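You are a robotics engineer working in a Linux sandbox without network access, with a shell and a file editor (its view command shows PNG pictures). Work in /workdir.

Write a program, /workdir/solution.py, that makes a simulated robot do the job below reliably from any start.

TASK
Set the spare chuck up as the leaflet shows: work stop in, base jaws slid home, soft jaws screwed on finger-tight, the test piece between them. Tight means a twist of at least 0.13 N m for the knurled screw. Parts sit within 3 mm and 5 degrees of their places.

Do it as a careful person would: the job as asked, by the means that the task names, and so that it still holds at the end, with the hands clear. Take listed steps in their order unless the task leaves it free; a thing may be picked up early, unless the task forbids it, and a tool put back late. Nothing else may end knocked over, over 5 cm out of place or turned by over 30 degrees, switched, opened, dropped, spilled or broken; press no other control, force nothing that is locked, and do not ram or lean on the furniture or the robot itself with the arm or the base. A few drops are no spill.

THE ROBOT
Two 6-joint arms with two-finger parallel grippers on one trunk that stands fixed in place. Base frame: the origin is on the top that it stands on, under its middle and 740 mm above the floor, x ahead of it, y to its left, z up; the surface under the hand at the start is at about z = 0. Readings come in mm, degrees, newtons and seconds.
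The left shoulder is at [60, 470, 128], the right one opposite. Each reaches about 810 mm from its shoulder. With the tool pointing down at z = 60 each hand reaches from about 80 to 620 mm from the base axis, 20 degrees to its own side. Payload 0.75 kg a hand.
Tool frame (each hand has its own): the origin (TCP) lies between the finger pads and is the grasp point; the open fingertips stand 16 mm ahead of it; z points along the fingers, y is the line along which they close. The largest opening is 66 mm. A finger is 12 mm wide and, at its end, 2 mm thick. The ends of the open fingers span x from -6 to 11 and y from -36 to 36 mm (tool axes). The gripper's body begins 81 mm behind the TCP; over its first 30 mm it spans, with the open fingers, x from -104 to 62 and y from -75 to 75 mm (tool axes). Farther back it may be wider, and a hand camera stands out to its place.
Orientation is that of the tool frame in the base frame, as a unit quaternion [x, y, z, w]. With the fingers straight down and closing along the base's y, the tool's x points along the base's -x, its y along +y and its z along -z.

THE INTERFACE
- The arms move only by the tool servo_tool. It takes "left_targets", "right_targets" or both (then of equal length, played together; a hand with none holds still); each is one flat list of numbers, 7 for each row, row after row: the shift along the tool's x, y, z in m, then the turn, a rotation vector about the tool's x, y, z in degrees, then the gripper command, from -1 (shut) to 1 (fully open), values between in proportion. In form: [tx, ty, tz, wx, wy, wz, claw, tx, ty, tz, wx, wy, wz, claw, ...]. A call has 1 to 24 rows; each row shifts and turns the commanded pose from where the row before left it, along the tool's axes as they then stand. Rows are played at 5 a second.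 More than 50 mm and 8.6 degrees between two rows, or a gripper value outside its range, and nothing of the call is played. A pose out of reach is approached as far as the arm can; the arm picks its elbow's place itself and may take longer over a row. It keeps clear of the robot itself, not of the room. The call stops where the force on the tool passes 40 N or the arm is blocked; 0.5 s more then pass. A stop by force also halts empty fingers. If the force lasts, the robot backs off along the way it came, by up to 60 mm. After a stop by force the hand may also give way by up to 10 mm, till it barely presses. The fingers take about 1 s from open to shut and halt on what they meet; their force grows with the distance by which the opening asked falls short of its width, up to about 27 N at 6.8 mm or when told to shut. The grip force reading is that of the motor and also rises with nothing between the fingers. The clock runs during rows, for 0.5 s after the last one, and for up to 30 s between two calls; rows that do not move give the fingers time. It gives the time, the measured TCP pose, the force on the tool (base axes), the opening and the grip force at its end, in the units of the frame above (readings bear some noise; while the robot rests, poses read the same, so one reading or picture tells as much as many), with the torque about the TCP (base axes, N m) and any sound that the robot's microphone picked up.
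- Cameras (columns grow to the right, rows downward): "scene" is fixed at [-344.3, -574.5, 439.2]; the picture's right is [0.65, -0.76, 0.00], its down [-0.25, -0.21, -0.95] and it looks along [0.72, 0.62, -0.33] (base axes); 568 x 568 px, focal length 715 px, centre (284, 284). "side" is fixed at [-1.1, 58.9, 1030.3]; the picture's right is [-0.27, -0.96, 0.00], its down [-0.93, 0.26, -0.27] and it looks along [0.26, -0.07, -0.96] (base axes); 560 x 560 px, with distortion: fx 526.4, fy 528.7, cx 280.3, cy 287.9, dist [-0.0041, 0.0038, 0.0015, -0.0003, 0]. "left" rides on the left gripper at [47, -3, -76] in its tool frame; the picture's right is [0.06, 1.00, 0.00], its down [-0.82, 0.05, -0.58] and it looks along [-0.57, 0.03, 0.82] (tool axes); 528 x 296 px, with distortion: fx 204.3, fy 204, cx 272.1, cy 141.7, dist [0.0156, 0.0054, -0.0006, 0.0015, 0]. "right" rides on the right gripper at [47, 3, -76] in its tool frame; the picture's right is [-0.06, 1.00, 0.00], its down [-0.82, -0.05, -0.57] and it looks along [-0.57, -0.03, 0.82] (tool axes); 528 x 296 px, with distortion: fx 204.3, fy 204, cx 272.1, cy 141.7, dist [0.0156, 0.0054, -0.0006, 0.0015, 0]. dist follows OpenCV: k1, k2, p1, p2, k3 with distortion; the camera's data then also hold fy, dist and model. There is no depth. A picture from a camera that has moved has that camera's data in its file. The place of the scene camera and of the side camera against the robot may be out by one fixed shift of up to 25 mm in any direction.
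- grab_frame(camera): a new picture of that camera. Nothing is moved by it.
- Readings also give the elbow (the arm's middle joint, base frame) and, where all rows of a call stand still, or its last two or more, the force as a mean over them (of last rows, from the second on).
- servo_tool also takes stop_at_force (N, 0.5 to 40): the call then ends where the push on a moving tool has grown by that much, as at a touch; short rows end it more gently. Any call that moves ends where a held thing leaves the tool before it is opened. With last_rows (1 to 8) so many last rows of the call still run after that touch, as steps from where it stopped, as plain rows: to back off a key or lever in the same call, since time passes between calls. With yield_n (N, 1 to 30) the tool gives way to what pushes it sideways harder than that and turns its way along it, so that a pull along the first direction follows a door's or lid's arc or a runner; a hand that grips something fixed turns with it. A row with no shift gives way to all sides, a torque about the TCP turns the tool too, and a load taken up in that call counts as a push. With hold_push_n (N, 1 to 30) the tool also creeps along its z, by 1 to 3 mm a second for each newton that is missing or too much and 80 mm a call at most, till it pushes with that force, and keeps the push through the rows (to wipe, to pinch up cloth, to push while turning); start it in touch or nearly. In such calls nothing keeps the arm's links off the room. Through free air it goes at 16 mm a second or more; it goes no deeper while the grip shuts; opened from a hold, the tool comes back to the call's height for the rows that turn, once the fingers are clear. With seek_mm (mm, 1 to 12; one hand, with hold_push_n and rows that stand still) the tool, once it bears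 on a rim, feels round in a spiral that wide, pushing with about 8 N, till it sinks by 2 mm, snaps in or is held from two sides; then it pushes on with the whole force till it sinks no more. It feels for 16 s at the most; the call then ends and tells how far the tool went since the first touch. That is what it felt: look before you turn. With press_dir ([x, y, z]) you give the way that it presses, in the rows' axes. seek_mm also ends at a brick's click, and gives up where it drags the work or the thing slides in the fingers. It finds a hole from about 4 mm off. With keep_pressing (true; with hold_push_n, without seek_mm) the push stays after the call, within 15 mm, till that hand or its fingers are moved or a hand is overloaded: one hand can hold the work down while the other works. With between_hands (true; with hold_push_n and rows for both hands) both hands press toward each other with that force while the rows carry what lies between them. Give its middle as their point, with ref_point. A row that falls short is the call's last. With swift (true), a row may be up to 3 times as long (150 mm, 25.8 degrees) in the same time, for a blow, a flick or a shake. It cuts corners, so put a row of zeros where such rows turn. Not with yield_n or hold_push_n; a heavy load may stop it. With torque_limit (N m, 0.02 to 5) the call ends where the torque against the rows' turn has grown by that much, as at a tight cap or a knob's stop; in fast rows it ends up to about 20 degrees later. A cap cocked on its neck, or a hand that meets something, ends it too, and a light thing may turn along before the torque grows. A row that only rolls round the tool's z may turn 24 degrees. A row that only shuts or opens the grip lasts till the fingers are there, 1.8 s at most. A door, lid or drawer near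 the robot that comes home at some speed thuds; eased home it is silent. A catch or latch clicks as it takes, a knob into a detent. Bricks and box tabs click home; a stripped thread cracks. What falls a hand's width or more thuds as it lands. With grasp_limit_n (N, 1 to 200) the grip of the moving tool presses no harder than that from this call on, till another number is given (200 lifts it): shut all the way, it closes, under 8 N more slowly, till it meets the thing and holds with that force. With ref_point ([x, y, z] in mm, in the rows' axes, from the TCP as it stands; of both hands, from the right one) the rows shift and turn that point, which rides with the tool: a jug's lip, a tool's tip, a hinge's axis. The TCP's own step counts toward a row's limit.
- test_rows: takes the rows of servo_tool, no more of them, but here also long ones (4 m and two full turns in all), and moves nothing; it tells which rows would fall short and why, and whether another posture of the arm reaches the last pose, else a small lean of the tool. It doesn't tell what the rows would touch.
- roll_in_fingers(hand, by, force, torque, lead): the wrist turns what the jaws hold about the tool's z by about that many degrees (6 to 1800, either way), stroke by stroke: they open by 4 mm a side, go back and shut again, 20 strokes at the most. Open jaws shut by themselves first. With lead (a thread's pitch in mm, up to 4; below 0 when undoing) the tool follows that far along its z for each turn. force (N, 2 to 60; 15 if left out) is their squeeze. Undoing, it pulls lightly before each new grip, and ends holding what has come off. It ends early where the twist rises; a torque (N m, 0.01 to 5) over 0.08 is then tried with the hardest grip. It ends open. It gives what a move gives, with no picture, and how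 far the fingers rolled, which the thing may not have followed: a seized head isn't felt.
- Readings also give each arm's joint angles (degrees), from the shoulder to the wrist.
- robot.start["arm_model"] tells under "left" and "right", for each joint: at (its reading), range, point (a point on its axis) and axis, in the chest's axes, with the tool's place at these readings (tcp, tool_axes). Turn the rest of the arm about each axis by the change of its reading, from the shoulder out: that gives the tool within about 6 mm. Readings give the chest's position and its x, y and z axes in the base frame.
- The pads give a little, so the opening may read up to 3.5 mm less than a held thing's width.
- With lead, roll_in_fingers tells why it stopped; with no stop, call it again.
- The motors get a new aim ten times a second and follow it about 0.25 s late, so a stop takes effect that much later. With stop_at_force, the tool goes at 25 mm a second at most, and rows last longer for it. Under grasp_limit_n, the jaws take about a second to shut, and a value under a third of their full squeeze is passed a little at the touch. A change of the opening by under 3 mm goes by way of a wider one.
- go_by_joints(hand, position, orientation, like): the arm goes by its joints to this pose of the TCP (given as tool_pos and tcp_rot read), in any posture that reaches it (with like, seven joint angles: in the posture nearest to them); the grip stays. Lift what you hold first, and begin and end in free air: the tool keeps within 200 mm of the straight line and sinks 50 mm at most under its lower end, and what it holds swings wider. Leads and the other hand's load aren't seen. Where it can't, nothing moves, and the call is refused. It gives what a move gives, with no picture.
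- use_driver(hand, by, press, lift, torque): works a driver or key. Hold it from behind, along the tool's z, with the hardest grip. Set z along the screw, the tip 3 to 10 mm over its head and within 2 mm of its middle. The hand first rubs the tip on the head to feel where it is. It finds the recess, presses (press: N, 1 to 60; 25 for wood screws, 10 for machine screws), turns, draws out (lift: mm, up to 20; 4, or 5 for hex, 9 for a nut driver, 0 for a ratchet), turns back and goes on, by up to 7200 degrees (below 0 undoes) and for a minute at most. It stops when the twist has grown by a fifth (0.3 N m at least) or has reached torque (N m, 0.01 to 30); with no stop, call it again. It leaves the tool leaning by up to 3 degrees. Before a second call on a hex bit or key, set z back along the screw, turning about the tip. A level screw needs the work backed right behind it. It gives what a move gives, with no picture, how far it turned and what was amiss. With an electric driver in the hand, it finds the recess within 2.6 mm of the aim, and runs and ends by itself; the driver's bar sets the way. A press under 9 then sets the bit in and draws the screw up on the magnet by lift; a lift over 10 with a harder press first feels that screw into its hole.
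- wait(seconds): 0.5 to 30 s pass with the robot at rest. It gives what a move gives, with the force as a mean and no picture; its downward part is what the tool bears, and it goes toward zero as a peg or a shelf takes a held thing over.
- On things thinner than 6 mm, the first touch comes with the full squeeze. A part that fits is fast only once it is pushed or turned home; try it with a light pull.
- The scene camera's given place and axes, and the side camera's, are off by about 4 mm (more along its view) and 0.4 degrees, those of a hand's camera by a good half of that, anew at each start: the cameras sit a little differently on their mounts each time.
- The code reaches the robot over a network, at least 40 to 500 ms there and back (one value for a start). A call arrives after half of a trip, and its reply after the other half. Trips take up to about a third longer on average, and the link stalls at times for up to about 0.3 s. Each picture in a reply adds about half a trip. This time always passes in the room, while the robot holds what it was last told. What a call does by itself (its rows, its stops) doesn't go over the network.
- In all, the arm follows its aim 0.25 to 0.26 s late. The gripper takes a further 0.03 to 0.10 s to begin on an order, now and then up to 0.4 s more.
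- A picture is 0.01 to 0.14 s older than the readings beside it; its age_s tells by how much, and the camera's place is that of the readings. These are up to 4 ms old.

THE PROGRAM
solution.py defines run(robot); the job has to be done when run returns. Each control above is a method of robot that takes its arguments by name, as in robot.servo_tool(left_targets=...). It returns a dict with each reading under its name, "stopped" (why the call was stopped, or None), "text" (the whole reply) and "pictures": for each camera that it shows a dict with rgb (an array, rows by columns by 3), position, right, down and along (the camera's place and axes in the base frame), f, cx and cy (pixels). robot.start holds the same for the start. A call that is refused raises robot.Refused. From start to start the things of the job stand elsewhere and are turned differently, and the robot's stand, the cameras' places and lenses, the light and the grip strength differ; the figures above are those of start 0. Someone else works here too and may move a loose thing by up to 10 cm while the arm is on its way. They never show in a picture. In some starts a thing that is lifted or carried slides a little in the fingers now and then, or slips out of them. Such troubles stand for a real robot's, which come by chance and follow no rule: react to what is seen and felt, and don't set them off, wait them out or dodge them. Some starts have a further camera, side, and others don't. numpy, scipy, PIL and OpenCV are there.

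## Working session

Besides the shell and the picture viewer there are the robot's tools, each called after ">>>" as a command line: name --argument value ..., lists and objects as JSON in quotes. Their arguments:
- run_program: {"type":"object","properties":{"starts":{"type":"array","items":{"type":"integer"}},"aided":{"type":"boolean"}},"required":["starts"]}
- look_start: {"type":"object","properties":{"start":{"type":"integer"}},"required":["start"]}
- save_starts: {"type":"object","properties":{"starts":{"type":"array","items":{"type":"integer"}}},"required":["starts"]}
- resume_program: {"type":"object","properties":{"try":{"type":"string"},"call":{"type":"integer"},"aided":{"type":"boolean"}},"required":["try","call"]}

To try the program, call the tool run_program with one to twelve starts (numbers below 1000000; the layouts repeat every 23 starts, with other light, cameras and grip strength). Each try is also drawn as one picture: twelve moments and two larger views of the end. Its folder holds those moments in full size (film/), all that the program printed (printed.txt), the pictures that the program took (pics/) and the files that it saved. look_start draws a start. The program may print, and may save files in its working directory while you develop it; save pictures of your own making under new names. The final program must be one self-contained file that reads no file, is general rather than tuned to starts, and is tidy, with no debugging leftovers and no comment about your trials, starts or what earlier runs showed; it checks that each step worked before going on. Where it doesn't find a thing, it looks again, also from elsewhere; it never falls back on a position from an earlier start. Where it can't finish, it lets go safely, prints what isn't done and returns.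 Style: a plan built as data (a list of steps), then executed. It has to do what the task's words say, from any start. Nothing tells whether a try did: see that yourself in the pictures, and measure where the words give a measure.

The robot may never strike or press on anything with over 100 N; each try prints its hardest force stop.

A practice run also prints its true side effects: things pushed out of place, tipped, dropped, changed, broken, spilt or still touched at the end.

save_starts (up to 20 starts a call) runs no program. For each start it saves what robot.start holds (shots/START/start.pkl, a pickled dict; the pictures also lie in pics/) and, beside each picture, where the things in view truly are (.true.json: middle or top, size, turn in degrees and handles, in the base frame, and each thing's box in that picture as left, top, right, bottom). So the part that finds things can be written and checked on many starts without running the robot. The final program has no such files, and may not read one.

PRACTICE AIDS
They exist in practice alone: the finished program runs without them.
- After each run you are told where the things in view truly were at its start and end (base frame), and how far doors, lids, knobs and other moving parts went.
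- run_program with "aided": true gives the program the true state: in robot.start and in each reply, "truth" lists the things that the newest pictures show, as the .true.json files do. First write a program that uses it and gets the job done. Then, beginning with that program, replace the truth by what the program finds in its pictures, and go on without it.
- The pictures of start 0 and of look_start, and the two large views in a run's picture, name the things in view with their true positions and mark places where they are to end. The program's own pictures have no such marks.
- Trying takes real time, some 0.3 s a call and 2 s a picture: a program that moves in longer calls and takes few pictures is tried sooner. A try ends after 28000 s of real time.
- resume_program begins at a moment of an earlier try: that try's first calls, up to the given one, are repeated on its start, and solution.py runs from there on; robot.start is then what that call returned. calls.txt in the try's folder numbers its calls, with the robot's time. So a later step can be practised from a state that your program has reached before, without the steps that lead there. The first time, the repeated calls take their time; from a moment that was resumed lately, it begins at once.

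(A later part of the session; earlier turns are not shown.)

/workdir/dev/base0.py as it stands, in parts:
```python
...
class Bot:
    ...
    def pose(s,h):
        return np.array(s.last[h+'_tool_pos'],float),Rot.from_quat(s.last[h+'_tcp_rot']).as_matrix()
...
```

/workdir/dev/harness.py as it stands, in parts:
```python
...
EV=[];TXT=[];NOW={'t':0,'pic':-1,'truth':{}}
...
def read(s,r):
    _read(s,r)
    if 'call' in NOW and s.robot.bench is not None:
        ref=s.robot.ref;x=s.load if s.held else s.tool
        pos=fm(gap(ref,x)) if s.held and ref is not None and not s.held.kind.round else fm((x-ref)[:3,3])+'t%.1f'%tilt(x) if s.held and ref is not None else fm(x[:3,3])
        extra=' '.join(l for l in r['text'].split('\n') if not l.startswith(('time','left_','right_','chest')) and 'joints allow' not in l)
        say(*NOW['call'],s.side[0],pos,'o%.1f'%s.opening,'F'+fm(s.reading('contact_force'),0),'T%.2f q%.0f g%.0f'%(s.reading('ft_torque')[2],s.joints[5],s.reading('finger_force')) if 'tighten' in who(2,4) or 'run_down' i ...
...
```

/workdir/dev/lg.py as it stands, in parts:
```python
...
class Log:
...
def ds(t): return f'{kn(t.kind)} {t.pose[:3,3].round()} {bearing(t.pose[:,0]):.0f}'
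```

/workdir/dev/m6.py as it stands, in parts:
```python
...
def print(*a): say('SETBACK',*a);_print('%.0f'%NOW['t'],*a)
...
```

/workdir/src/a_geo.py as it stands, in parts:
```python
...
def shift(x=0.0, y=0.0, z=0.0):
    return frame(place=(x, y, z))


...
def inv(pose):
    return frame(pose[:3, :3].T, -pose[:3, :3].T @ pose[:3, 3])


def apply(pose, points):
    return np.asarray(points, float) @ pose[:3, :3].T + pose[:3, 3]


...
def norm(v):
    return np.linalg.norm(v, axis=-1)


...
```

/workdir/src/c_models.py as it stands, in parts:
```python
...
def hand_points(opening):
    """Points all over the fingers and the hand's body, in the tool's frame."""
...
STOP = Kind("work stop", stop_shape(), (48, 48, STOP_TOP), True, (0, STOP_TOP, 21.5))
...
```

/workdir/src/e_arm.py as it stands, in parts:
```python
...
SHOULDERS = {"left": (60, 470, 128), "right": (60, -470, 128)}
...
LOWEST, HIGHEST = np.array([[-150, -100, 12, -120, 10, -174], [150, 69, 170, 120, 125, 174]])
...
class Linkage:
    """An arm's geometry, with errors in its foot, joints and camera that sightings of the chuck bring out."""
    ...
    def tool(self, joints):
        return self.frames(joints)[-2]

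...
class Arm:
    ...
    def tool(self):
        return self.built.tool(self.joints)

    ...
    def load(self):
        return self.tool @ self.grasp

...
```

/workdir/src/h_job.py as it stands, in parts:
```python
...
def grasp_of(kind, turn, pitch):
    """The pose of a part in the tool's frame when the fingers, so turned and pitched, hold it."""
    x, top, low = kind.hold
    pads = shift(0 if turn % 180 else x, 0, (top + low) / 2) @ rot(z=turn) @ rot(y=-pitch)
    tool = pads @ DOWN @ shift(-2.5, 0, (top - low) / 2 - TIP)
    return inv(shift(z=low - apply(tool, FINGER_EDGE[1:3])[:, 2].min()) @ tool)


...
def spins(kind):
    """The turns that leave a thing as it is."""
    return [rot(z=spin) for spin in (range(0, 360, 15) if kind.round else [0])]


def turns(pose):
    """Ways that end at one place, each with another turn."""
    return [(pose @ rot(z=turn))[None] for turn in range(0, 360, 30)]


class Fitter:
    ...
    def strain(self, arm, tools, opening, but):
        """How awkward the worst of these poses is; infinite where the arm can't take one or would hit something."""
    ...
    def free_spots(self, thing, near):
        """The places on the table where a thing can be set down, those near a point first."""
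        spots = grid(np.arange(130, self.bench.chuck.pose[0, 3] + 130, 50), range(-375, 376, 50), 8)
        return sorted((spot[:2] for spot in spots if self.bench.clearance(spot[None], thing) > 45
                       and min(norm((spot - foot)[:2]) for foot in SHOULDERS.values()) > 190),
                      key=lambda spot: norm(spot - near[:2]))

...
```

```bash
cd /workdir && cat src/d_view.py && cat dev/build.py && ls dev && cat dev/m6.py && cat dev/harness.py 2>/dev/null | head -150
```

```text
# ---------------------------------------------------------------- pictures

class View:
    """A picture with its lens, its colour gradients and the mask of the pixels that show the room."""

    def __init__(self, picture):
        self.focal = np.array([picture["f"], picture.get("fy", picture["f"])], float)
        self.centre = np.array([picture["cx"], picture["cy"]], float)
        self.dist = np.array(picture.get("dist", np.zeros(5)), float)
        turn = np.array([picture["right"], picture["down"], picture["along"]]).T
        self.pose = frame(Rotation.from_matrix(turn).as_matrix(), picture["position"])
        self.rgb = cv2.GaussianBlur(np.asarray(picture["rgb"], np.float32), (0, 0), 0.6)
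        self.grad = gradients(self.rgb)
        self.free = np.zeros(self.rgb.shape[:2], np.uint8)
        self.free[3:-3, 3:-3] = 1

    def project(self, points):
        """Pixels of points in the camera's frame."""
        flat = np.clip(points[..., :2] / np.maximum(points[..., 2:], 1e-3), -4, 4)
        x, y = flat[..., 0], flat[..., 1]
        r = x * x + y * y
        k1, k2, p1, p2, k3 = self.dist
        swell = 1 + r * (k1 + r * (k2 + r * k3))
        return self.centre + self.focal * np.stack([x * swell + 2 * p1 * x * y + p2 * (r + 2 * x * x),
                                                    y * swell + 2 * p2 * x * y + p1 * (r + 2 * y * y)], -1)

    def rays(self, pixels):
        """Directions, in the camera's frame, of the rays through pixels."""
        lens = np.array([[self.focal[0], 0, self.centre[0]], [0, self.focal[1], self.centre[1]], [0, 0, 1]])
        flat = cv2.undistortPoints(np.array(pixels, float).reshape(-1, 1, 2), lens, self.dist)[:, 0]
        return np.c_[flat, np.ones(len(flat))]

    def shows(self, pixels):
        return sample(self.free, pixels, cv2.INTER_NEAREST) > 0

    def mask_fingers(self, tool, opening):
        mask = np.zeros_like(self.free)
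        for side in (-1, 1):
            edge = finger_points(np.vstack([FINGER_EDGE, FINGER_HUMP]), side, opening)
            back, tip, heel, inner, hump, beyond = self.project(apply(tool, edge))
            root = heel + 500 * unit(inner - heel)
            for corners in ([tip, heel, root, tip + 900 * unit(back - tip)],
                            [hump, hump + 900 * unit(beyond - hump), root]):
                cv2.fillPoly(mask, [np.rint(corners).astype(np.int32)], 1)
        self.free[cv2.dilate(mask, np.ones((7, 7), np.uint8)) > 0] = 0

    def outline(self, shape, pose, blockers=()):
        """Points, pixels, normals and signs of the edges in sight; poses are in the camera's frame."""
        points, ways, signs = shape.seen_from(inv(pose)[:3, 3])
        spots = apply(pose, points)
        pixels = self.project(spots)
        along = self.project(spots + 0.1 * ways @ pose[:3, :3].T) - pixels
        keep = self.shows(pixels) & (spots[:, 2] > 15)
        for other, place in blockers:
            back = inv(place)
            keep[keep] = ~other.hides(apply(back, spots[keep]), back[:3, 3], 1.0)
        along = unit(along[keep])
        return points[keep], pixels[keep], np.c_[along[:, 1], -along[:, 0]], signs[keep]

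    def edges_near(self, pixels, normals, signs, reach):
        """How far along its normal each pixel is from the likeliest edge, and that edge's strength."""
        steps = np.arange(-np.ceil(reach) - 0.5, np.ceil(reach) + 0.6, 0.5)
        ways = np.c_[-normals[:, 1], normals[:, 0]]
        spots = (pixels[:, None, None] + steps[:, None, None] * normals[:, None, None]
                 + np.array([-1.0, 0, 1])[:, None] * ways[:, None, None])
        gx, gy = (sample(g, spots).mean(2) for g in self.grad)
        across = gx * normals[:, :1, None] + gy * normals[:, 1:, None]
        strength = norm(across)
        before, here, after = strength[:, :-2], strength[:, 1:-1], strength[:, 2:]
        peak = (here >= before) & (here > after) & (here > 2.5)
        peak &= here > 1.7 * norm(gx * ways[:, :1, None] + gy * ways[:, 1:, None])[:, 1:-1]
        peak &= signs[:, None] * across.sum(2)[:, 1:-1] >= 0
        merit = peak * here / (here + 15) * np.exp(-(steps[1:-1] / reach) ** 2)
        best = np.arange(len(pixels)), merit.argmax(1)
        bend = np.minimum(before[best] - 2 * here[best] + after[best], -1e-6)
        offset = steps[1:-1][best[1]] + np.clip(0.25 * (before[best] - after[best]) / bend, -0.5, 0.5)
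        return offset, here[best] * peak[best]

    def fit(self, shape, prior, doubt, start=None, blockers=(), reaches=(5, 3.5, 2.5, 1.5, 1.5)):
        """Pull a shape onto the picture's edges; doubt is the covariance of the prior, in the shape's axes."""
        pose = prior if start is None else start
        stiffness = np.linalg.inv(doubt)
        for reach in reaches:
            points, pixels, normals, signs = self.outline(shape, pose, blockers)
            if len(points) < 12:
                return Fit(pose)
            offset, strength = self.edges_near(pixels, normals, signs, reach)
            found = pixels + offset[:, None] * normals
            blur = shape.bevel * self.focal[0] / apply(pose, points)[:, 2]
            for _ in range(3):
                now = self.project(apply(pose, points))
                miss = ((found - now) * normals).sum(1)
                slope = np.stack([((self.project(apply(pose @ probe, points)) - now) * normals).sum(1)
                                  for probe in PROBES], 1) / PROBE
                weight = strength / (strength + 8) / ((0.3 * reach) ** 2 + blur ** 2 + miss ** 2) / 3
                known = slope.T @ (weight[:, None] * slope)
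                pull = slope.T @ (weight * miss) + stiffness @ gap(pose, prior)
                pose = nudged(pose, np.linalg.solve(known + stiffness, pull))
        hits = (strength > 0) & (np.abs(miss) < 0.7 + blur)
        facing = (normals @ COMPASS.T) ** 4
        return Fit(pose, hits.mean(), hits.sum(), (hits @ facing / (facing.sum(0) + 2)).min(), known)

    def search(self, shape, poses, reach, blockers=(), keep=3):
        """Slide each pose over the picture by up to reach pixels; gives the best matches, the best first."""
        maps = cv2.copyMakeBorder(grain(self.grad, self.free), *[reach] * 4, cv2.BORDER_CONSTANT)
        windows = np.lib.stride_tricks.sliding_window_view(maps, (2 * reach + 1,) * 2, (0, 1))
        matches = []
        for pose in poses:
            points, pixels, normals, _ = self.outline(shape, pose, blockers)
            if len(points) < 12:
                continue
            some = slice(None, None, 1 + len(points) // 250)
            (col, row), (nx, ny) = np.rint(pixels[some]).astype(int).T, normals[some].T
            blend = np.c_[nx * nx - ny * ny, 2 * nx * ny].astype(np.float32)
            score = np.tensordot(blend, windows[row, col], 2) / (len(col) + 10)
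            down, right = np.unravel_index(score.argmax(), score.shape)
            middle = apply(pose, points.mean(0))
            moved = self.rays(self.project(middle) + (right - reach, down - reach))[0] * middle[2]
            matches.append((score.max(), shift(*(moved - middle)) @ pose))
        return [pose for _, pose in sorted(matches, key=lambda match: -match[0])[:keep]]

    def from_above(self, cells):
        """The grain of the picture as laid on a level grid of points."""
        pixels = self.project(apply(inv(self.pose), cells))
        return grain(gradients(sample(self.rgb, pixels)), self.shows(pixels))

    def spots(self, shape, turns, middle, reach):
        """The poses on a level floor at which the top edges of a shape match the picture, the best first."""
        steps = np.arange(-reach, reach, CELL)
        cells = middle + grid(steps, steps, 0).reshape(len(steps), -1, 3)
        points, ways, _ = shape.seen_from(np.array([0, 0, 400.0]))
        levels = np.rint(points[:, 2] / 12)
        scores = np.zeros((len(turns), len(steps), len(steps)), np.float32)
        half = int(norm(points[:, :2]).max() / CELL) + 1
        for level in np.unique(levels):
            some = levels == level
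            maps = self.from_above(cells + (0, 0, np.median(points[some, 2])))
            for score, turn in zip(scores, turns):
                col, row, _ = np.rint(apply(rot(z=turn), points[some]) / CELL).astype(int).T + half
                nx, ny, _ = apply(rot(z=turn + 90), ways[some]).T
                for k, blend in enumerate((nx * nx - ny * ny, 2 * nx * ny)):
                    stencil = np.zeros((2 * half + 1,) * 2, np.float32)
                    np.add.at(stencil, (row, col), blend / len(points))
                    score += cv2.filter2D(maps[..., k], -1, stencil, borderType=cv2.BORDER_CONSTANT)
        best = scores.max(0)
        peaks = np.argwhere((best == cv2.dilate(best, np.ones((13, 13)))) & (best > 0.14))
        return [shift(*cells[row, col]) @ rot(z=turns[scores[:, row, col].argmax()])
                for row, col in sorted(peaks, key=lambda peak: -best[tuple(peak)])]


CELL = 2.0
COMPASS = np.array([rot(z=angle)[:2, 0] for angle in range(0, 180, 15)])
# share: the part of the edge points that hit an edge; weakest: the same for the direction that does worst.
Fit = namedtuple("Fit", "pose share hits weakest known", defaults=[0.0, 0, 0.0, None])
PROBE = 0.01
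PROBES = [nudged(np.eye(4), step) for step in PROBE * np.eye(6)]


def best_of(fits):
    return max(fits, key=lambda fit: fit.share, default=Fit(np.eye(4)))


def sample(image, pixels, how=cv2.INTER_CUBIC):
    grid = np.asarray(pixels, np.float32).reshape(len(pixels), -1, 2)
    return cv2.remap(image, grid, None, how).reshape(pixels.shape[:-1] + image.shape[2:])


def gradients(image):
    return [cv2.Scharr(image, -1, 1 - k, k, scale=1 / 32) for k in (0, 1)]


def grain(grad, free):
    """Two maps whose blend by the doubled angle of a normal tells how well an edge there agrees with it."""
    gx, gy = grad
    maps = np.dstack([(gx * gx - gy * gy).sum(2), 2 * (gx * gy).sum(2)])
    maps *= (free / (norm(maps) + 60))[..., None]
    return cv2.GaussianBlur(maps.astype(np.float32), (0, 0), 1.2)
# build.py MAIN [LAST] [state file]   -> dev solution;  build.py final -> clean solution
import sys,glob,base64,zlib
s=''.join(open(f).read() for f in sorted(glob.glob('/workdir/src/*.py')))
if sys.argv[1]!='final':
    st=base64.b64encode(zlib.compress(open(glob.glob(sys.argv[3])[0],'rb').read())) if len(sys.argv)>3 else None
    s+=open('/workdir/dev/harness.py').read()+f'CALL0={glob.glob(sys.argv[3])[0].split("_")[-1][:-4] if st else 0}\nSTATE={st!r}\nLAST={sys.argv[2] if len(sys.argv)>2 else 99}\n'+open(f'/workdir/dev/{sys.argv[1]}.py').read()
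open('/workdir/solution.py','w').write(s);compile(s,'s','exec')
if len(sys.argv)>3: print(glob.glob(sys.argv[3])[0])
b1.py
base0.py
build.py
chucks.pkl
e1.py
e2.py
e3.py
e4.py
e5.py
e6.py
e7.py
ed.py
f1.py
f2.py
f3.pkl
f3.py
f4.pkl
f4.py
f5.pkl
f5.py
f6.py
f7.py
f8.py
f9.py
fake.py
g1.py
g2.py
g3.py
g4.py
g5.py
harness.py
kin.py
l1.py
lg.py
lib0.py
m1.py
m2.py
m3.py
m4.py
m5.py
m6.py
models0.py
mont.py
ov.py
p1.py
r1.py
s1.py
s2.py
s3.py
s4.py
s5.py
s6.py
s7.py
s8.py
show.py
st.py
tr.py
# practice only: let go of parts on the way, tilted, so that the recovery gets exercised
DROP={'on':False}
TRIES=4
PLAN=PLAN[:11]+[PLAN[20],PLAN[-1]]
def HOOK(job,i):
    DROP.update(on=i in(1,3,6,9,11),F=job.fitter,rs=np.random.RandomState(int(abs(job.bench.chuck.pose[0,3])*1000)%100000+i))
_tv=Bench.travel
def tv(b,arm,goal):
    if not(arm.held and DROP['on'] and who(2,1) in('lower','slide')): return _tv(b,arm,goal)
    DROP['on']=False;rs,F=DROP['rs'],DROP['F'];th=arm.held
    for k in range(400):
        d=(goal-arm.tool)[:2,3];xy=arm.load[:2,3]+unit(d)*min(norm(d),rs.uniform(20,150))+rs.randn(2)*15
        if k<300 and b.chuck.distance((*xy,0))<0: continue
        R=rot(z=rs.rand()*360)@rot(x=rs.uniform(50,80))@rot(z=rs.choice([0,90,180,270])+rs.randn()*10)
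        tool=shift(z=-8)@b.skimming(arm,shift(*xy)@R@inv(arm.grasp))
        if F.strain(arm,[tool],66,th)<30: break
    say('DROP',th.kind.name,fm(xy,0),'tilt %.0f'%tilt(R),k)
    _tv(b,arm,tool);arm.grip(WIDEST)
Bench.travel=tv
_pg=Fitter.plan_grasp
def pg(s,thing,kind,ways,but):
    t=time.process_time();c=_pg(s,thing,kind,ways,but)
    if c and who(2,1)=='take':
        a=c.arm;T=c.end@inv(c.grasp@c.righting);s.bench.robot.ref=c.end
        say('PLAN',kind.name,fm(thing.kind.size,0),a.side,'pitch %.0f'%np.degrees(np.arcsin(-inv(c.grasp)[2,0])),'cost %.0f slack %.0f'%(c.cost,a.built.slack(T)),fm(a.built.solve(c.start@inv(c.grasp)),0),fm(a.built.solve(T),0),'cpu %.1f'%(time.process_time()-t))
    return c
Fitter.plan_grasp=pg
_sv=Scout.survey
def sv(s,*a):
    t=time.process_time();p=NOW['pic'];_sv(s,*a);say('SURVEY pics',p+1,NOW['pic'],'missing',missing(s.bench.things),'cpu %.0f'%(time.process_time()-t))
Scout.survey=sv
_print=print
def print(*a): say('SETBACK',*a);_print('%.0f'%NOW['t'],*a)
def run(robot):
    spy=Spy(robot)
    try:
        if STATE: job,first=load_state(spy,STATE)
        else: job,first=Job(spy),0
        spy.bench=job.bench;bad=False
        for i,step in list(enumerate(PLAN))[first:LAST]:
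            save_state(spy,i,(job,i));say('STEP',step.what)
            if 'HOOK' in globals(): HOOK(job,i)
            if bad and i<11: continue
            if not carry_out(job,step): print('GAVE UP at',i);bad=i>1
        else: save_state(spy,LAST,(job,LAST))
    except Exception: print(traceback.format_exc()[-350:])
    finally: dump()


# ---------------------------------------------------------------- dev harness
import pickle, time, traceback, sys, base64, zlib
np.set_printoptions(precision=1, suppress=True, linewidth=200)
for _i,_k in enumerate(TOPPLED): globals()['TOPPLED%d'%_i]=_k
EV=[];TXT=[];NOW={'t':0,'pic':-1,'truth':{}}
def say(*a):
    TXT.append('%.0f '%NOW['t']+' '.join(str(x) for x in a))
def fm(a,d=1): return '['+' '.join(f'{x:.{d}f}' for x in np.ravel(a))+']'
def who(n=2,k=3):
    f=sys._getframe(n);o=[]
    while f and len(o)<k:
        if f.f_code.co_name not in('<genexpr>','<listcomp>','<lambda>','<module>','_run_code','_run_module_as_main','_run2','play','follow','run','max','best_of','match'): o.append(f.f_code.co_name)
        f=f.f_back
    return '<'.join(o)
class Spy:
    def __init__(s,r): s.r=r;s.start=r.start;s.Refused=r.Refused;s.n=CALL0;s.bench=None;s.ref=None
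    def __getattr__(s,name):
        def call(**k):
            try: r=getattr(s.r,name)(**k)
            except s.r.Refused as e: say('REFUSED',name,e);raise
            s.n+=1
            if name=='grab_frame':
                NOW['pic']+=1;p=dict(r['pictures'][k['camera']]);p['rgb']=cv2.imencode('.png',p['rgb'])[1];EV.append(('pic',NOW['pic'],k['camera'],p,r.get('truth'),snapshot(s.bench)))
            elif 'time' in r:
                NOW['t']=r['time'];NOW['call']=(s.n,'' if name=='servo_tool' else name[:5],who(2,2),len(k.get('left_targets',k.get('right_targets',[])))//7)
            return r
        return call
def snapshot(b):
    if b is None: return None
    return [(t.kind.name,t.pose.copy(),t.fitted) for t in b.things]
_read=Arm.read
def read(s,r):
    _read(s,r)
    if 'call' in NOW and s.robot.bench is not None:
        ref=s.robot.ref;x=s.load if s.held else s.tool
        pos=fm(gap(ref,x)) if s.held and ref is not None and not s.held.kind.round else fm((x-ref)[:3,3])+'t%.1f'%tilt(x) if s.held and ref is not None else fm(x[:3,3])
        extra=' '.join(l for l in r['text'].split('\n') if not l.startswith(('time','left_','right_','chest')) and 'joints allow' not in l)
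        say(*NOW['call'],s.side[0],pos,'o%.1f'%s.opening,'F'+fm(s.reading('contact_force'),0),'T%.2f q%.0f g%.0f'%(s.reading('ft_torque')[2],s.joints[5],s.reading('finger_force')) if 'tighten' in who(2,4) or 'run_down' in who(2,4) else '',extra[:330])
Arm.read=read
_fit=View.fit
def fit(s,shape,prior,doubt,start=None,blockers=(),*a,**k):
    f=_fit(s,shape,prior,doubt,start,blockers,*a,**k)
    nm=next((v.name for v in globals().values() if isinstance(v,Kind) and v.shape is shape),'other')
    w=who(2,2)
    if not w.startswith(('find_mount','scan','detect')):
        EV.append(('fit',NOW['pic'],nm,tuple(f),prior,doubt,s.outline(shape,f.pose,blockers)[1].astype(np.float32),s.pose.copy()))
        key=(NOW['pic'],nm)
        if NOW.get('key')==key:
            if f.share<=NOW['share']: return f
            TXT.pop()
        NOW['key'],NOW['share']=key,f.share
        say('  pic',NOW['pic'],w.split('<')[0],nm,'%.2f/%.2f'%(f.share,f.weakest),f.hits,fm(gap(prior,f.pose)))
    return f
View.fit=fit
_run=Arm.run
def _run2(s,path):
    q0=s.joints.copy();_run(s,path);EV.append(('move',s.side,q0,np.array(path),s.aim.copy(),s.joints.copy(),s.held.kind.name if s.held else None))
Arm.run=_run2
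_picture=Arm.picture
def picture(s):
    v=_picture(s);EV.append(('view',NOW['pic'],s.side,v.pose.copy(),s.built.mount.copy(),s.opening,s.joints.copy()));return v
Arm.picture=picture
class P(pickle.Pickler):
    def persistent_id(s,o):
        if isinstance(o,Spy): return 'robot'
        if isinstance(o,(Kind,type)) and not isinstance(o,np.dtype):
            for k,v in globals().items():
                if v is o and k!='_k' and (isinstance(o,Kind) or o.__module__==Arm.__module__): return k
def save_state(spy,name,state):
    import io;b=io.BytesIO()
    for a in spy.bench.arms: a.reply={k:v for k,v in a.reply.items() if k not in('pictures','arm_model')}
    P(b).dump(state);open(f'state_{name}_{spy.n}.bin','wb').write(b.getvalue());say('=== STATE',name,'call',spy.n)
def load_state(spy,blob):
    import io
    class U(pickle.Unpickler):
        def persistent_load(s,k): return spy if k=='robot' else globals().get(k)
    return U(io.BytesIO(zlib.decompress(base64.b64decode(blob)))).load()
def dump():
    pickle.dump(EV,open('ev.pkl','wb'));open('trace.txt','w').write('\n'.join(TXT)+'\n')
```

```bash
cd /workdir && cat dev/p1.py dev/lg.py dev/m1.py dev/st.py
```

```text
# offline: planner feasibility on all layouts + toppled cases
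import glob,pickle,sys,time,json,types
for f in sorted(glob.glob('/workdir/src/*.py')): exec(open(f).read())
np.set_printoptions(precision=1,suppress=True,linewidth=200)
K={k.name:k for k in (HOLDER,STOP,BASE,SOFT,SCREW,RING)}
def make(s):
    st=pickle.load(open(f'/workdir/shots/{s}/start.pkl','rb'));job=Job(types.SimpleNamespace(start=st));b=job.bench
    D={}
    for f in glob.glob(f'/workdir/shots/{s}/**/*.true.json',recursive=True):
        T=json.load(open(f));T=T['things'] if isinstance(T,dict) else T
        for t in T: D[(t['name'],tuple(t['centre']))]=t
    c=[t['centre'] for t in D.values() if t['name']=='parts bin'];c=(c[0][0]-250,c[0][1]+490) if c else (335,0)
    b.chuck=Thing(CHUCK,shift(*c));b.things.append(b.chuck)
    for t in D.values():
        if t['name'] in K: b.things.append(Thing(K[t['name']],shift(*t['centre'][:2],t['foot_top_z'][0])@rot(z=t['yaw'])))
    L=[t for t in D.values() if t['name']=='leaflet'];b.things.append(Thing(LEAFLET,shift(*L[0]['centre'][:2])@rot(z=L[0]['yaw']+90) if L else shift(610,-5)))
    return job
class Done(Exception): pass
LOG=[]
def pick(s,thing,kind,ways):
    c=s.plan_grasp(thing,kind,ways,thing)
    if not c: raise Setback('no hand')
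    LOG.append('%s%s%.0f/%.0f'%(kind.name[0] if not thing.kind.righted else kind.name[0].upper()+str(int(thing.kind.size[2])),c.arm.side[0].upper(),np.degrees(np.arcsin(-inv(c.grasp)[2,0])),c.cost));thing.kind,thing.pose=kind,c.end;s.last=thing;return c.arm,c.end
Fitter.pick=pick;Fitter.put_down=lambda s,a,p:LOG.append('(down)')
_f=Fitter.fetch
def fetch(s,*a): _f(s,*a);raise Done
Fitter.fetch=fetch
for n in('lower','slide'):
    def w(s,*a,f=getattr(Fitter,n)):
        try: f(s,*a)
        except Done: s.last.fitted=True;return s.last
    setattr(Fitter,n,w)
def go(a):
    s,mode=a;job=make(s);LOG.clear();t=time.time();rs=np.random.RandomState(s)
    if mode:
        for nm in (STOP,BASE,SOFT,SCREW,RING):
            th=[t for t in job.bench.things if t.kind is nm];ks=[k for k in TOPPLED if k.name==nm.name]
            if not th: continue
            th=th[rs.randint(len(th))];th.kind=ks[rs.randint(len(ks))]
            th.pose=shift(*th.pose[:2,3]+((-55,0) if nm is SCREW else 0))@rot(z=rs.rand()*360)
    for step in PLAN[1:]:
        if step.action in(Job.fit_stop,Job.fit_base_jaw,Job.fit_soft_jaw,Job.set_screw,Job.fit_test_piece):
            try: step.action(job,*step.arguments)
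            except (Setback,AttributeError) as e: LOG.append('FAIL:'+str(e)[:32])
            except KeyError: pass
    return f'{s} {job.bench.chuck.pose[:2,3]} {time.time()-t:.0f}s '+' '.join(l for l in LOG if not l.endswith('0/0'))
if __name__=='__main__':
    from multiprocessing import Pool
    print('\n'.join(Pool(2).map(go,[(s,int(sys.argv[1])) for s in range(0,23,int(sys.argv[2]))])))
# helpers for offline work on logged runs
import sys,glob,pickle,types,cv2,time
exec(''.join(open(f).read() for f in sorted(glob.glob('/workdir/src/*.py'))))
cv2.setNumThreads(1);np.set_printoptions(precision=1,suppress=True,linewidth=200)
for _i,_k in enumerate(TOPPLED): globals()['TOPPLED%d'%_i]=_k
class U(pickle.Unpickler):
    def persistent_load(s,k): return None if k=='robot' else globals().get(k)
class Log:
    def __init__(s,run,state=2):
        s.dir=run if '/' in run else '/workdir/runs/'+run.replace('s','_start');s.name=s.dir.split('/')[-1].replace('_start','s')
        s.job,_=U(open(glob.glob(f'{s.dir}/state_{state}_*')[0],'rb')).load();s.b=s.job.bench
        s.EV=pickle.load(open(f'{s.dir}/ev.pkl','rb'));s.P={e[1]:e for e in s.EV if e[0]=='pic'};s.V={e[1]:e for e in s.EV if e[0]=='view'}
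        c=[t['centre'] for e in s.P.values() for t in e[4] or [] if t['name']=='parts bin']
        s.off=s.b.chuck.pose@shift(250-c[0][0],-490-c[0][1]) if c else np.eye(4)   # truth frame -> my frame
    def view(s,i):
        p=dict(s.P[i][3]);p['rgb']=cv2.imdecode(p['rgb'],1);v=View(p);v.mask_fingers(inv(s.V[i][4]),s.V[i][5])
        a=s.b.arms[s.V[i][2]=='right'];a.joints=s.V[i][6];v.pose=a.built.frames(a.joints)[-1];v.raw=p['rgb'];return a,v
    def truth(s,name,i=None):
        return [t for k,e in s.P.items() if i in(None,k) for t in e[4] or [] if name in t['name']]
def kn(k): return next(n for n,v in globals().items() if v is k and n not in('_k','k'))
def ds(t): return f'{kn(t.kind)} {t.pose[:3,3].round()} {bearing(t.pose[:,0]):.0f}'
_pg=Fitter.plan_grasp
def pg(s,thing,kind,ways,but):
    t=time.process_time();c=_pg(s,thing,kind,ways,but)
    if c and who(2,1)=='take':
        a=c.arm;T=c.end@inv(c.grasp@c.righting);s.bench.robot.ref=c.end
        say('PLAN',kind.name,fm(thing.kind.size,0),a.side,'pitch %.0f'%np.degrees(np.arcsin(-inv(c.grasp)[2,0])),'cost %.0f slack %.0f'%(c.cost,a.built.slack(T)),fm(a.built.solve(c.start@inv(c.grasp)),0),fm(a.built.solve(T),0),'cpu %.1f'%(time.process_time()-t))
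    return c
Fitter.plan_grasp=pg
_sv=Scout.survey
def sv(s,*a):
    t=time.process_time();p=NOW['pic'];_sv(s,*a);say('SURVEY pics',p+1,NOW['pic'],'missing',missing(s.bench.things),'cpu %.0f'%(time.process_time()-t))
Scout.survey=sv
_print=print
def print(*a): say('SETBACK',*a);_print('%.0f'%NOW['t'],*a)
def run(robot):
    spy=Spy(robot)
    try:
        if STATE: job,first=load_state(spy,STATE)
        else: job,first=Job(spy),0
        spy.bench=job.bench
        for i,step in list(enumerate(PLAN))[first:LAST]:
            save_state(spy,i,(job,i));say('STEP',step.what)
            if 'HOOK' in globals(): HOOK(job,i)
            if not carry_out(job,step): print('GAVE UP at',i);break
        else: save_state(spy,LAST,(job,LAST))
    except Exception: print(traceback.format_exc()[-350:])
    finally: dump()
# compact stats per step: attempts (calls) per step
import sys,glob,re
for d in sorted(sum([glob.glob(f'/workdir/runs/{a}_*') for a in sys.argv[1:]],[])):
    try: T=open(d+'/trace.txt').read()
    except: continue
    o=[]
    for s in T.split(' STEP ')[1:]:
        h=s.split('\n')[0];L=s.split('\n')
        if h.startswith('slide'): o.append('b%d'%sum('press<slide' in l and 'settle' in p for p,l in zip(L,L[1:])))
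        elif h.startswith(('put','set')): o.append({'put the w':'w','put a sof':'s','set a scr':'k','put the t':'t'}[h[:9]]+'%d'%(sum('move<lower' in l for l in L)+1))
        if 'SETBACK' in s: o.append('!%d'%s.count('SETBACK'))
    F=max(max(abs(float(x)) for x in m.split()) for m in re.findall(r'F\[([^\]]*)\]',T))
    print(d.split('/')[-1],' '.join(o),'Fmax',F)
```

```bash
cd /workdir && cat > dev/q1.py <<'EOF'
# end misses of free-air moves
exec(open('/workdir/dev/lg.py').read())
out=[]
for d in sorted(glob.glob('/workdir/runs/02[023]_*')):
    try: EV=pickle.load(open(d+'/ev.pkl','rb'))
    except Exception: continue
    L={s:Linkage(s,0) for s in SHOULDERS}
    for k,e in enumerate(EV):
        if e[0]=='move':
            m=(L[e[1]].tool(np.clip(e[3][-1],LOWEST,HIGHEST))-L[e[1]].tool(e[5]))[:3,3]
            out.append((norm(m),d[-11:],e[1],m.round(),len(e[3]),e[6]))
v=np.array([o[0] for o in out]);print(len(v),np.percentile(v,[50,90,99,99.7]))
for o in sorted(out,key=lambda o:-o[0])[:40]: print('%.1f'%o[0],*o[1:])
EOF
python3 dev/q1.py
```

```text
3018 [ 1.6  3.4  7.7 19.2]
28.8 /023_start0 left [ 5. -2. 28.] 6 None
28.5 /023_start0 left [ 2. -3. 28.] 6 None
20.3 /023_start0 left [ -1.   3. -20.] 3 None
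20.2 /023_start0 left [ -1.   3. -20.] 3 None
20.1 /023_start0 left [ -1.   3. -20.] 3 None
19.8 /023_start0 left [ -0.   2. -20.] 8 None
19.5 /023_start0 left [ -6.   3. -18.] 3 None
19.4 /023_start0 left [ -2.   2. -19.] 3 None
19.4 /023_start0 left [ -5.   2. -19.] 7 None
19.2 /023_start0 left [ -1.   2. -19.] 8 None
19.1 /023_start0 left [ -3.   3. -19.] 3 None
19.1 /023_start0 left [ -5.   2. -18.] 3 None
18.9 /023_start0 left [ -4.   3. -18.] 3 None
18.7 /023_start0 left [ -6.   1. -18.] 3 None
18.5 /023_start0 left [ 3. -3. 18.] 26 None
16.8 /023_start0 left [ 1. -2. 17.] 6 None
11.7 /023_start0 left [ 1. -0. 12.] 26 None
11.6 020_start11 left [  1.   1. -11.] 4 None
10.9 /023_start0 left [-0.  3. 11.] 23 None
10.6 /023_start0 left [-2.  3. 10.] 23 None
9.9 /020_start2 right [ 0.  1. 10.] 5 knurled screw
9.7 020_start11 left [ -1.   1. -10.] 4 None
9.5 022_start20 left [ 0. -3.  9.] 2 None
9.2 /020_start6 right [ 1.  1. -9.] 8 knurled screw
9.1 /023_start0 left [-1.  3.  9.] 23 None
9.1 /023_start0 left [ 1. -2.  9.] 3 None
8.3 020_start22 right [1. 1. 8.] 4 knurled screw
8.2 /020_start9 left [ 0. -1. -8.] 4 None
7.9 023_start12 left [ 3. -1.  7.] 4 test piece
7.8 022_start20 left [ 2.  3. -7.] 2 None
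7.7 022_start20 left [ 2.  3. -7.] 2 None
7.7 022_start20 left [ 2.  3. -7.] 2 None
7.6 020_start22 left [ 2. -0.  7.] 4 test piece
7.6 023_start12 right [-4.  1. -7.] 23 None
7.6 /023_start0 left [ 1. -1.  7.] 4 work stop
7.6 022_start20 left [ 2.  2. -7.] 2 None
7.6 /023_start0 left [1. 2. 7.] 22 None
7.4 /020_start8 left [-2. -1.  7.] 5 soft jaw
7.3 023_start12 right [ 2. -0.  7.] 13 None
7.3 020_start13 left [ 2. -1.  7.] 4 work stop
```

```bash
cd /workdir && ls runs/023_start12/ | grep state | tr '\n' ' '; cat > dev/q2.py <<'EOF'
exec(open('/workdir/dev/lg.py').read())
L=Log('023s12',2);b=L.b;F=L.job.fitter
for t in b.things: print(ds(t))
th=[t for t in b.things if t.kind.name==STOP.name][0]
for pitch in (30,40,50,55,60,-30,-40,-50):
  for arm in b.arms:
    g=grasp_of(th.kind,0,pitch)
    s=[F.strain(arm,[th.pose@sp@inv(g)],66,th) for sp in spins(th.kind)]
    e=[F.strain(arm,w@inv(g@th.kind.shape.pose),56,th) for w in turns(shift(*F.free_spots(th,th.middle)[0]))]
    print(pitch,arm.side,'%.0f %.0f'%(min(s),min(e)),'low',apply(th.pose@inv(g),hand_points(66))[:,2].min().round(1),apply(inv(g@th.kind.shape.pose),hand_points(56))[:,2].min().round(1))
EOF
python3 dev/q2.py
```

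```text
state_0_0.bin state_10_421.bin state_11_716.bin state_12_848.bin state_1_18.bin state_2_64.bin state_3_86.bin state_4_167.bin state_5_189.bin state_6_206.bin state_7_272.bin state_8_291.bin state_99_849.bin state_9_309.bin MAST [-15.  13.   0.] 0
CHUCK [217.  66.   0.] -0
LEAFLET [501.  66.   1.] 0
SCREW [353. -99.   5.] 54
HOLDER [ 324. -139.    0.] 54
SCREW [ 324. -140.    5.] 54
RING [332. 404.   0.] 0
SCREW [ 294. -180.    5.] 54
SOFT [ 205. -217.    0.] 27
BASE [292. 329.   0.] -146
SOFT [ 142. -101.    0.] 15
BASE [171. 222.   0.] -179
SOFT [ 117. -180.    0.] 3
BASE [165. 352.   0.] 84
TOPPLED8 [384. 276.   0.] 46
30 left inf inf low 3.2 -115.4
30 right inf inf low 3.2 -115.4
40 left inf inf low 3.1 -141.4
40 right inf inf low 3.1 -141.4
50 left inf inf low 3.0 -162.3
50 right inf inf low 3.0 -162.3
55 left inf inf low 2.9 -170.6
55 right inf inf low 2.9 -170.6
60 left inf inf low -0.9 -177.5
60 right inf inf low -0.9 -177.5
-30 left inf 12 low 1.7 8.4
-30 right inf inf low 1.7 8.4
-40 left inf 2 low 1.8 15.3
-40 right inf inf low 1.8 15.3
-50 left inf 0 low -14.1 15.3
-50 right inf inf low -14.1 15.3
```

```bash
cd /workdir && for s in 0 12; do echo == $s; grep -E 'DROP|SURVEY|SETBACK' runs/023_start$s/trace.txt | cut -c1-130 | sed 's/SETBACK [^:]*:/SB/' | head -42; done
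```

```text
== 0
113 SURVEY pics 6 15 missing [] cpu 37
140 DROP work stop [356 111] tilt 60 0
160 SB the work stop has slipped from the fingers
174 SURVEY pics 17 17 missing [] cpu 9
266 DROP base jaw [273 203] tilt 56 0
272 SB the base jaw has slipped from the fingers
281 SURVEY pics 26 26 missing [] cpu 9
559 DROP soft jaw [194 -64] tilt 62 1
568 SB the soft jaw has slipped from the fingers
584 SURVEY pics 46 46 missing [] cpu 20
817 DROP knurled screw [368 -126] tilt 59 1
836 SB the knurled screw has slipped from the fingers
852 SURVEY pics 61 61 missing [] cpu 4
935 SB the fingers didn't shut on the knurled screw
956 SURVEY pics 65 66 missing [] cpu 4
979 SB the fingers didn't shut on the knurled screw
1014 SURVEY pics 68 71 missing [] cpu 8
1039 SB the fingers didn't shut on the knurled screw
1045 SETBACK GAVE UP at 9
1080 SURVEY pics 73 77 missing [] cpu 11
1101 DROP test piece [316 332] tilt 54 5
1108 SB the test piece has slipped from the fingers
1123 SURVEY pics 79 79 missing [] cpu 5
== 12
102 SURVEY pics 6 14 missing [] cpu 34
126 DROP work stop [284 142] tilt 57 1
132 SB the work stop has slipped from the fingers
140 SURVEY pics 16 16 missing [] cpu 9
140 SB no hand can bring the work stop to its place
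160 SB no hand can bring the work stop to its place
172 SB no hand can bring the work stop to its place
184 SETBACK GAVE UP at 1
232 DROP base jaw [264 309] tilt 66 0
241 SB the base jaw has slipped from the fingers
251 SURVEY pics 22 22 missing [] cpu 9
311 SB the base jaw isn't where it was
332 SURVEY pics 27 28 missing [] cpu 17
511 DROP soft jaw [134 -143] tilt 56 0
524 SB the soft jaw has slipped from the fingers
533 SURVEY pics 44 44 missing [] cpu 19
746 DROP knurled screw [332 -114] tilt 54 5
767 SB the knurled screw has slipped from the fingers
1024 SURVEY pics 59 93 missing ['knurled screw'] cpu 138
1256 SURVEY pics 97 128 missing ['knurled screw'] cpu 88
1256 SB no knurled screw can be found
1454 SURVEY pics 129 160 missing ['knurled screw'] cpu 91
1454 SB no knurled screw can be found
1652 SURVEY pics 161 192 missing ['knurled screw'] cpu 89
1652 SB no knurled screw can be found
1856 SURVEY pics 193 224 missing ['knurled screw'] cpu 93
1856 SB no knurled screw can be found
1862 SETBACK GAVE UP at 10
1875 DROP test piece [325 322] tilt 64 10
1885 SB the test piece has slipped from the fingers
2424 SURVEY pics 226 260 missing ['knurled screw'] cpu 412
```

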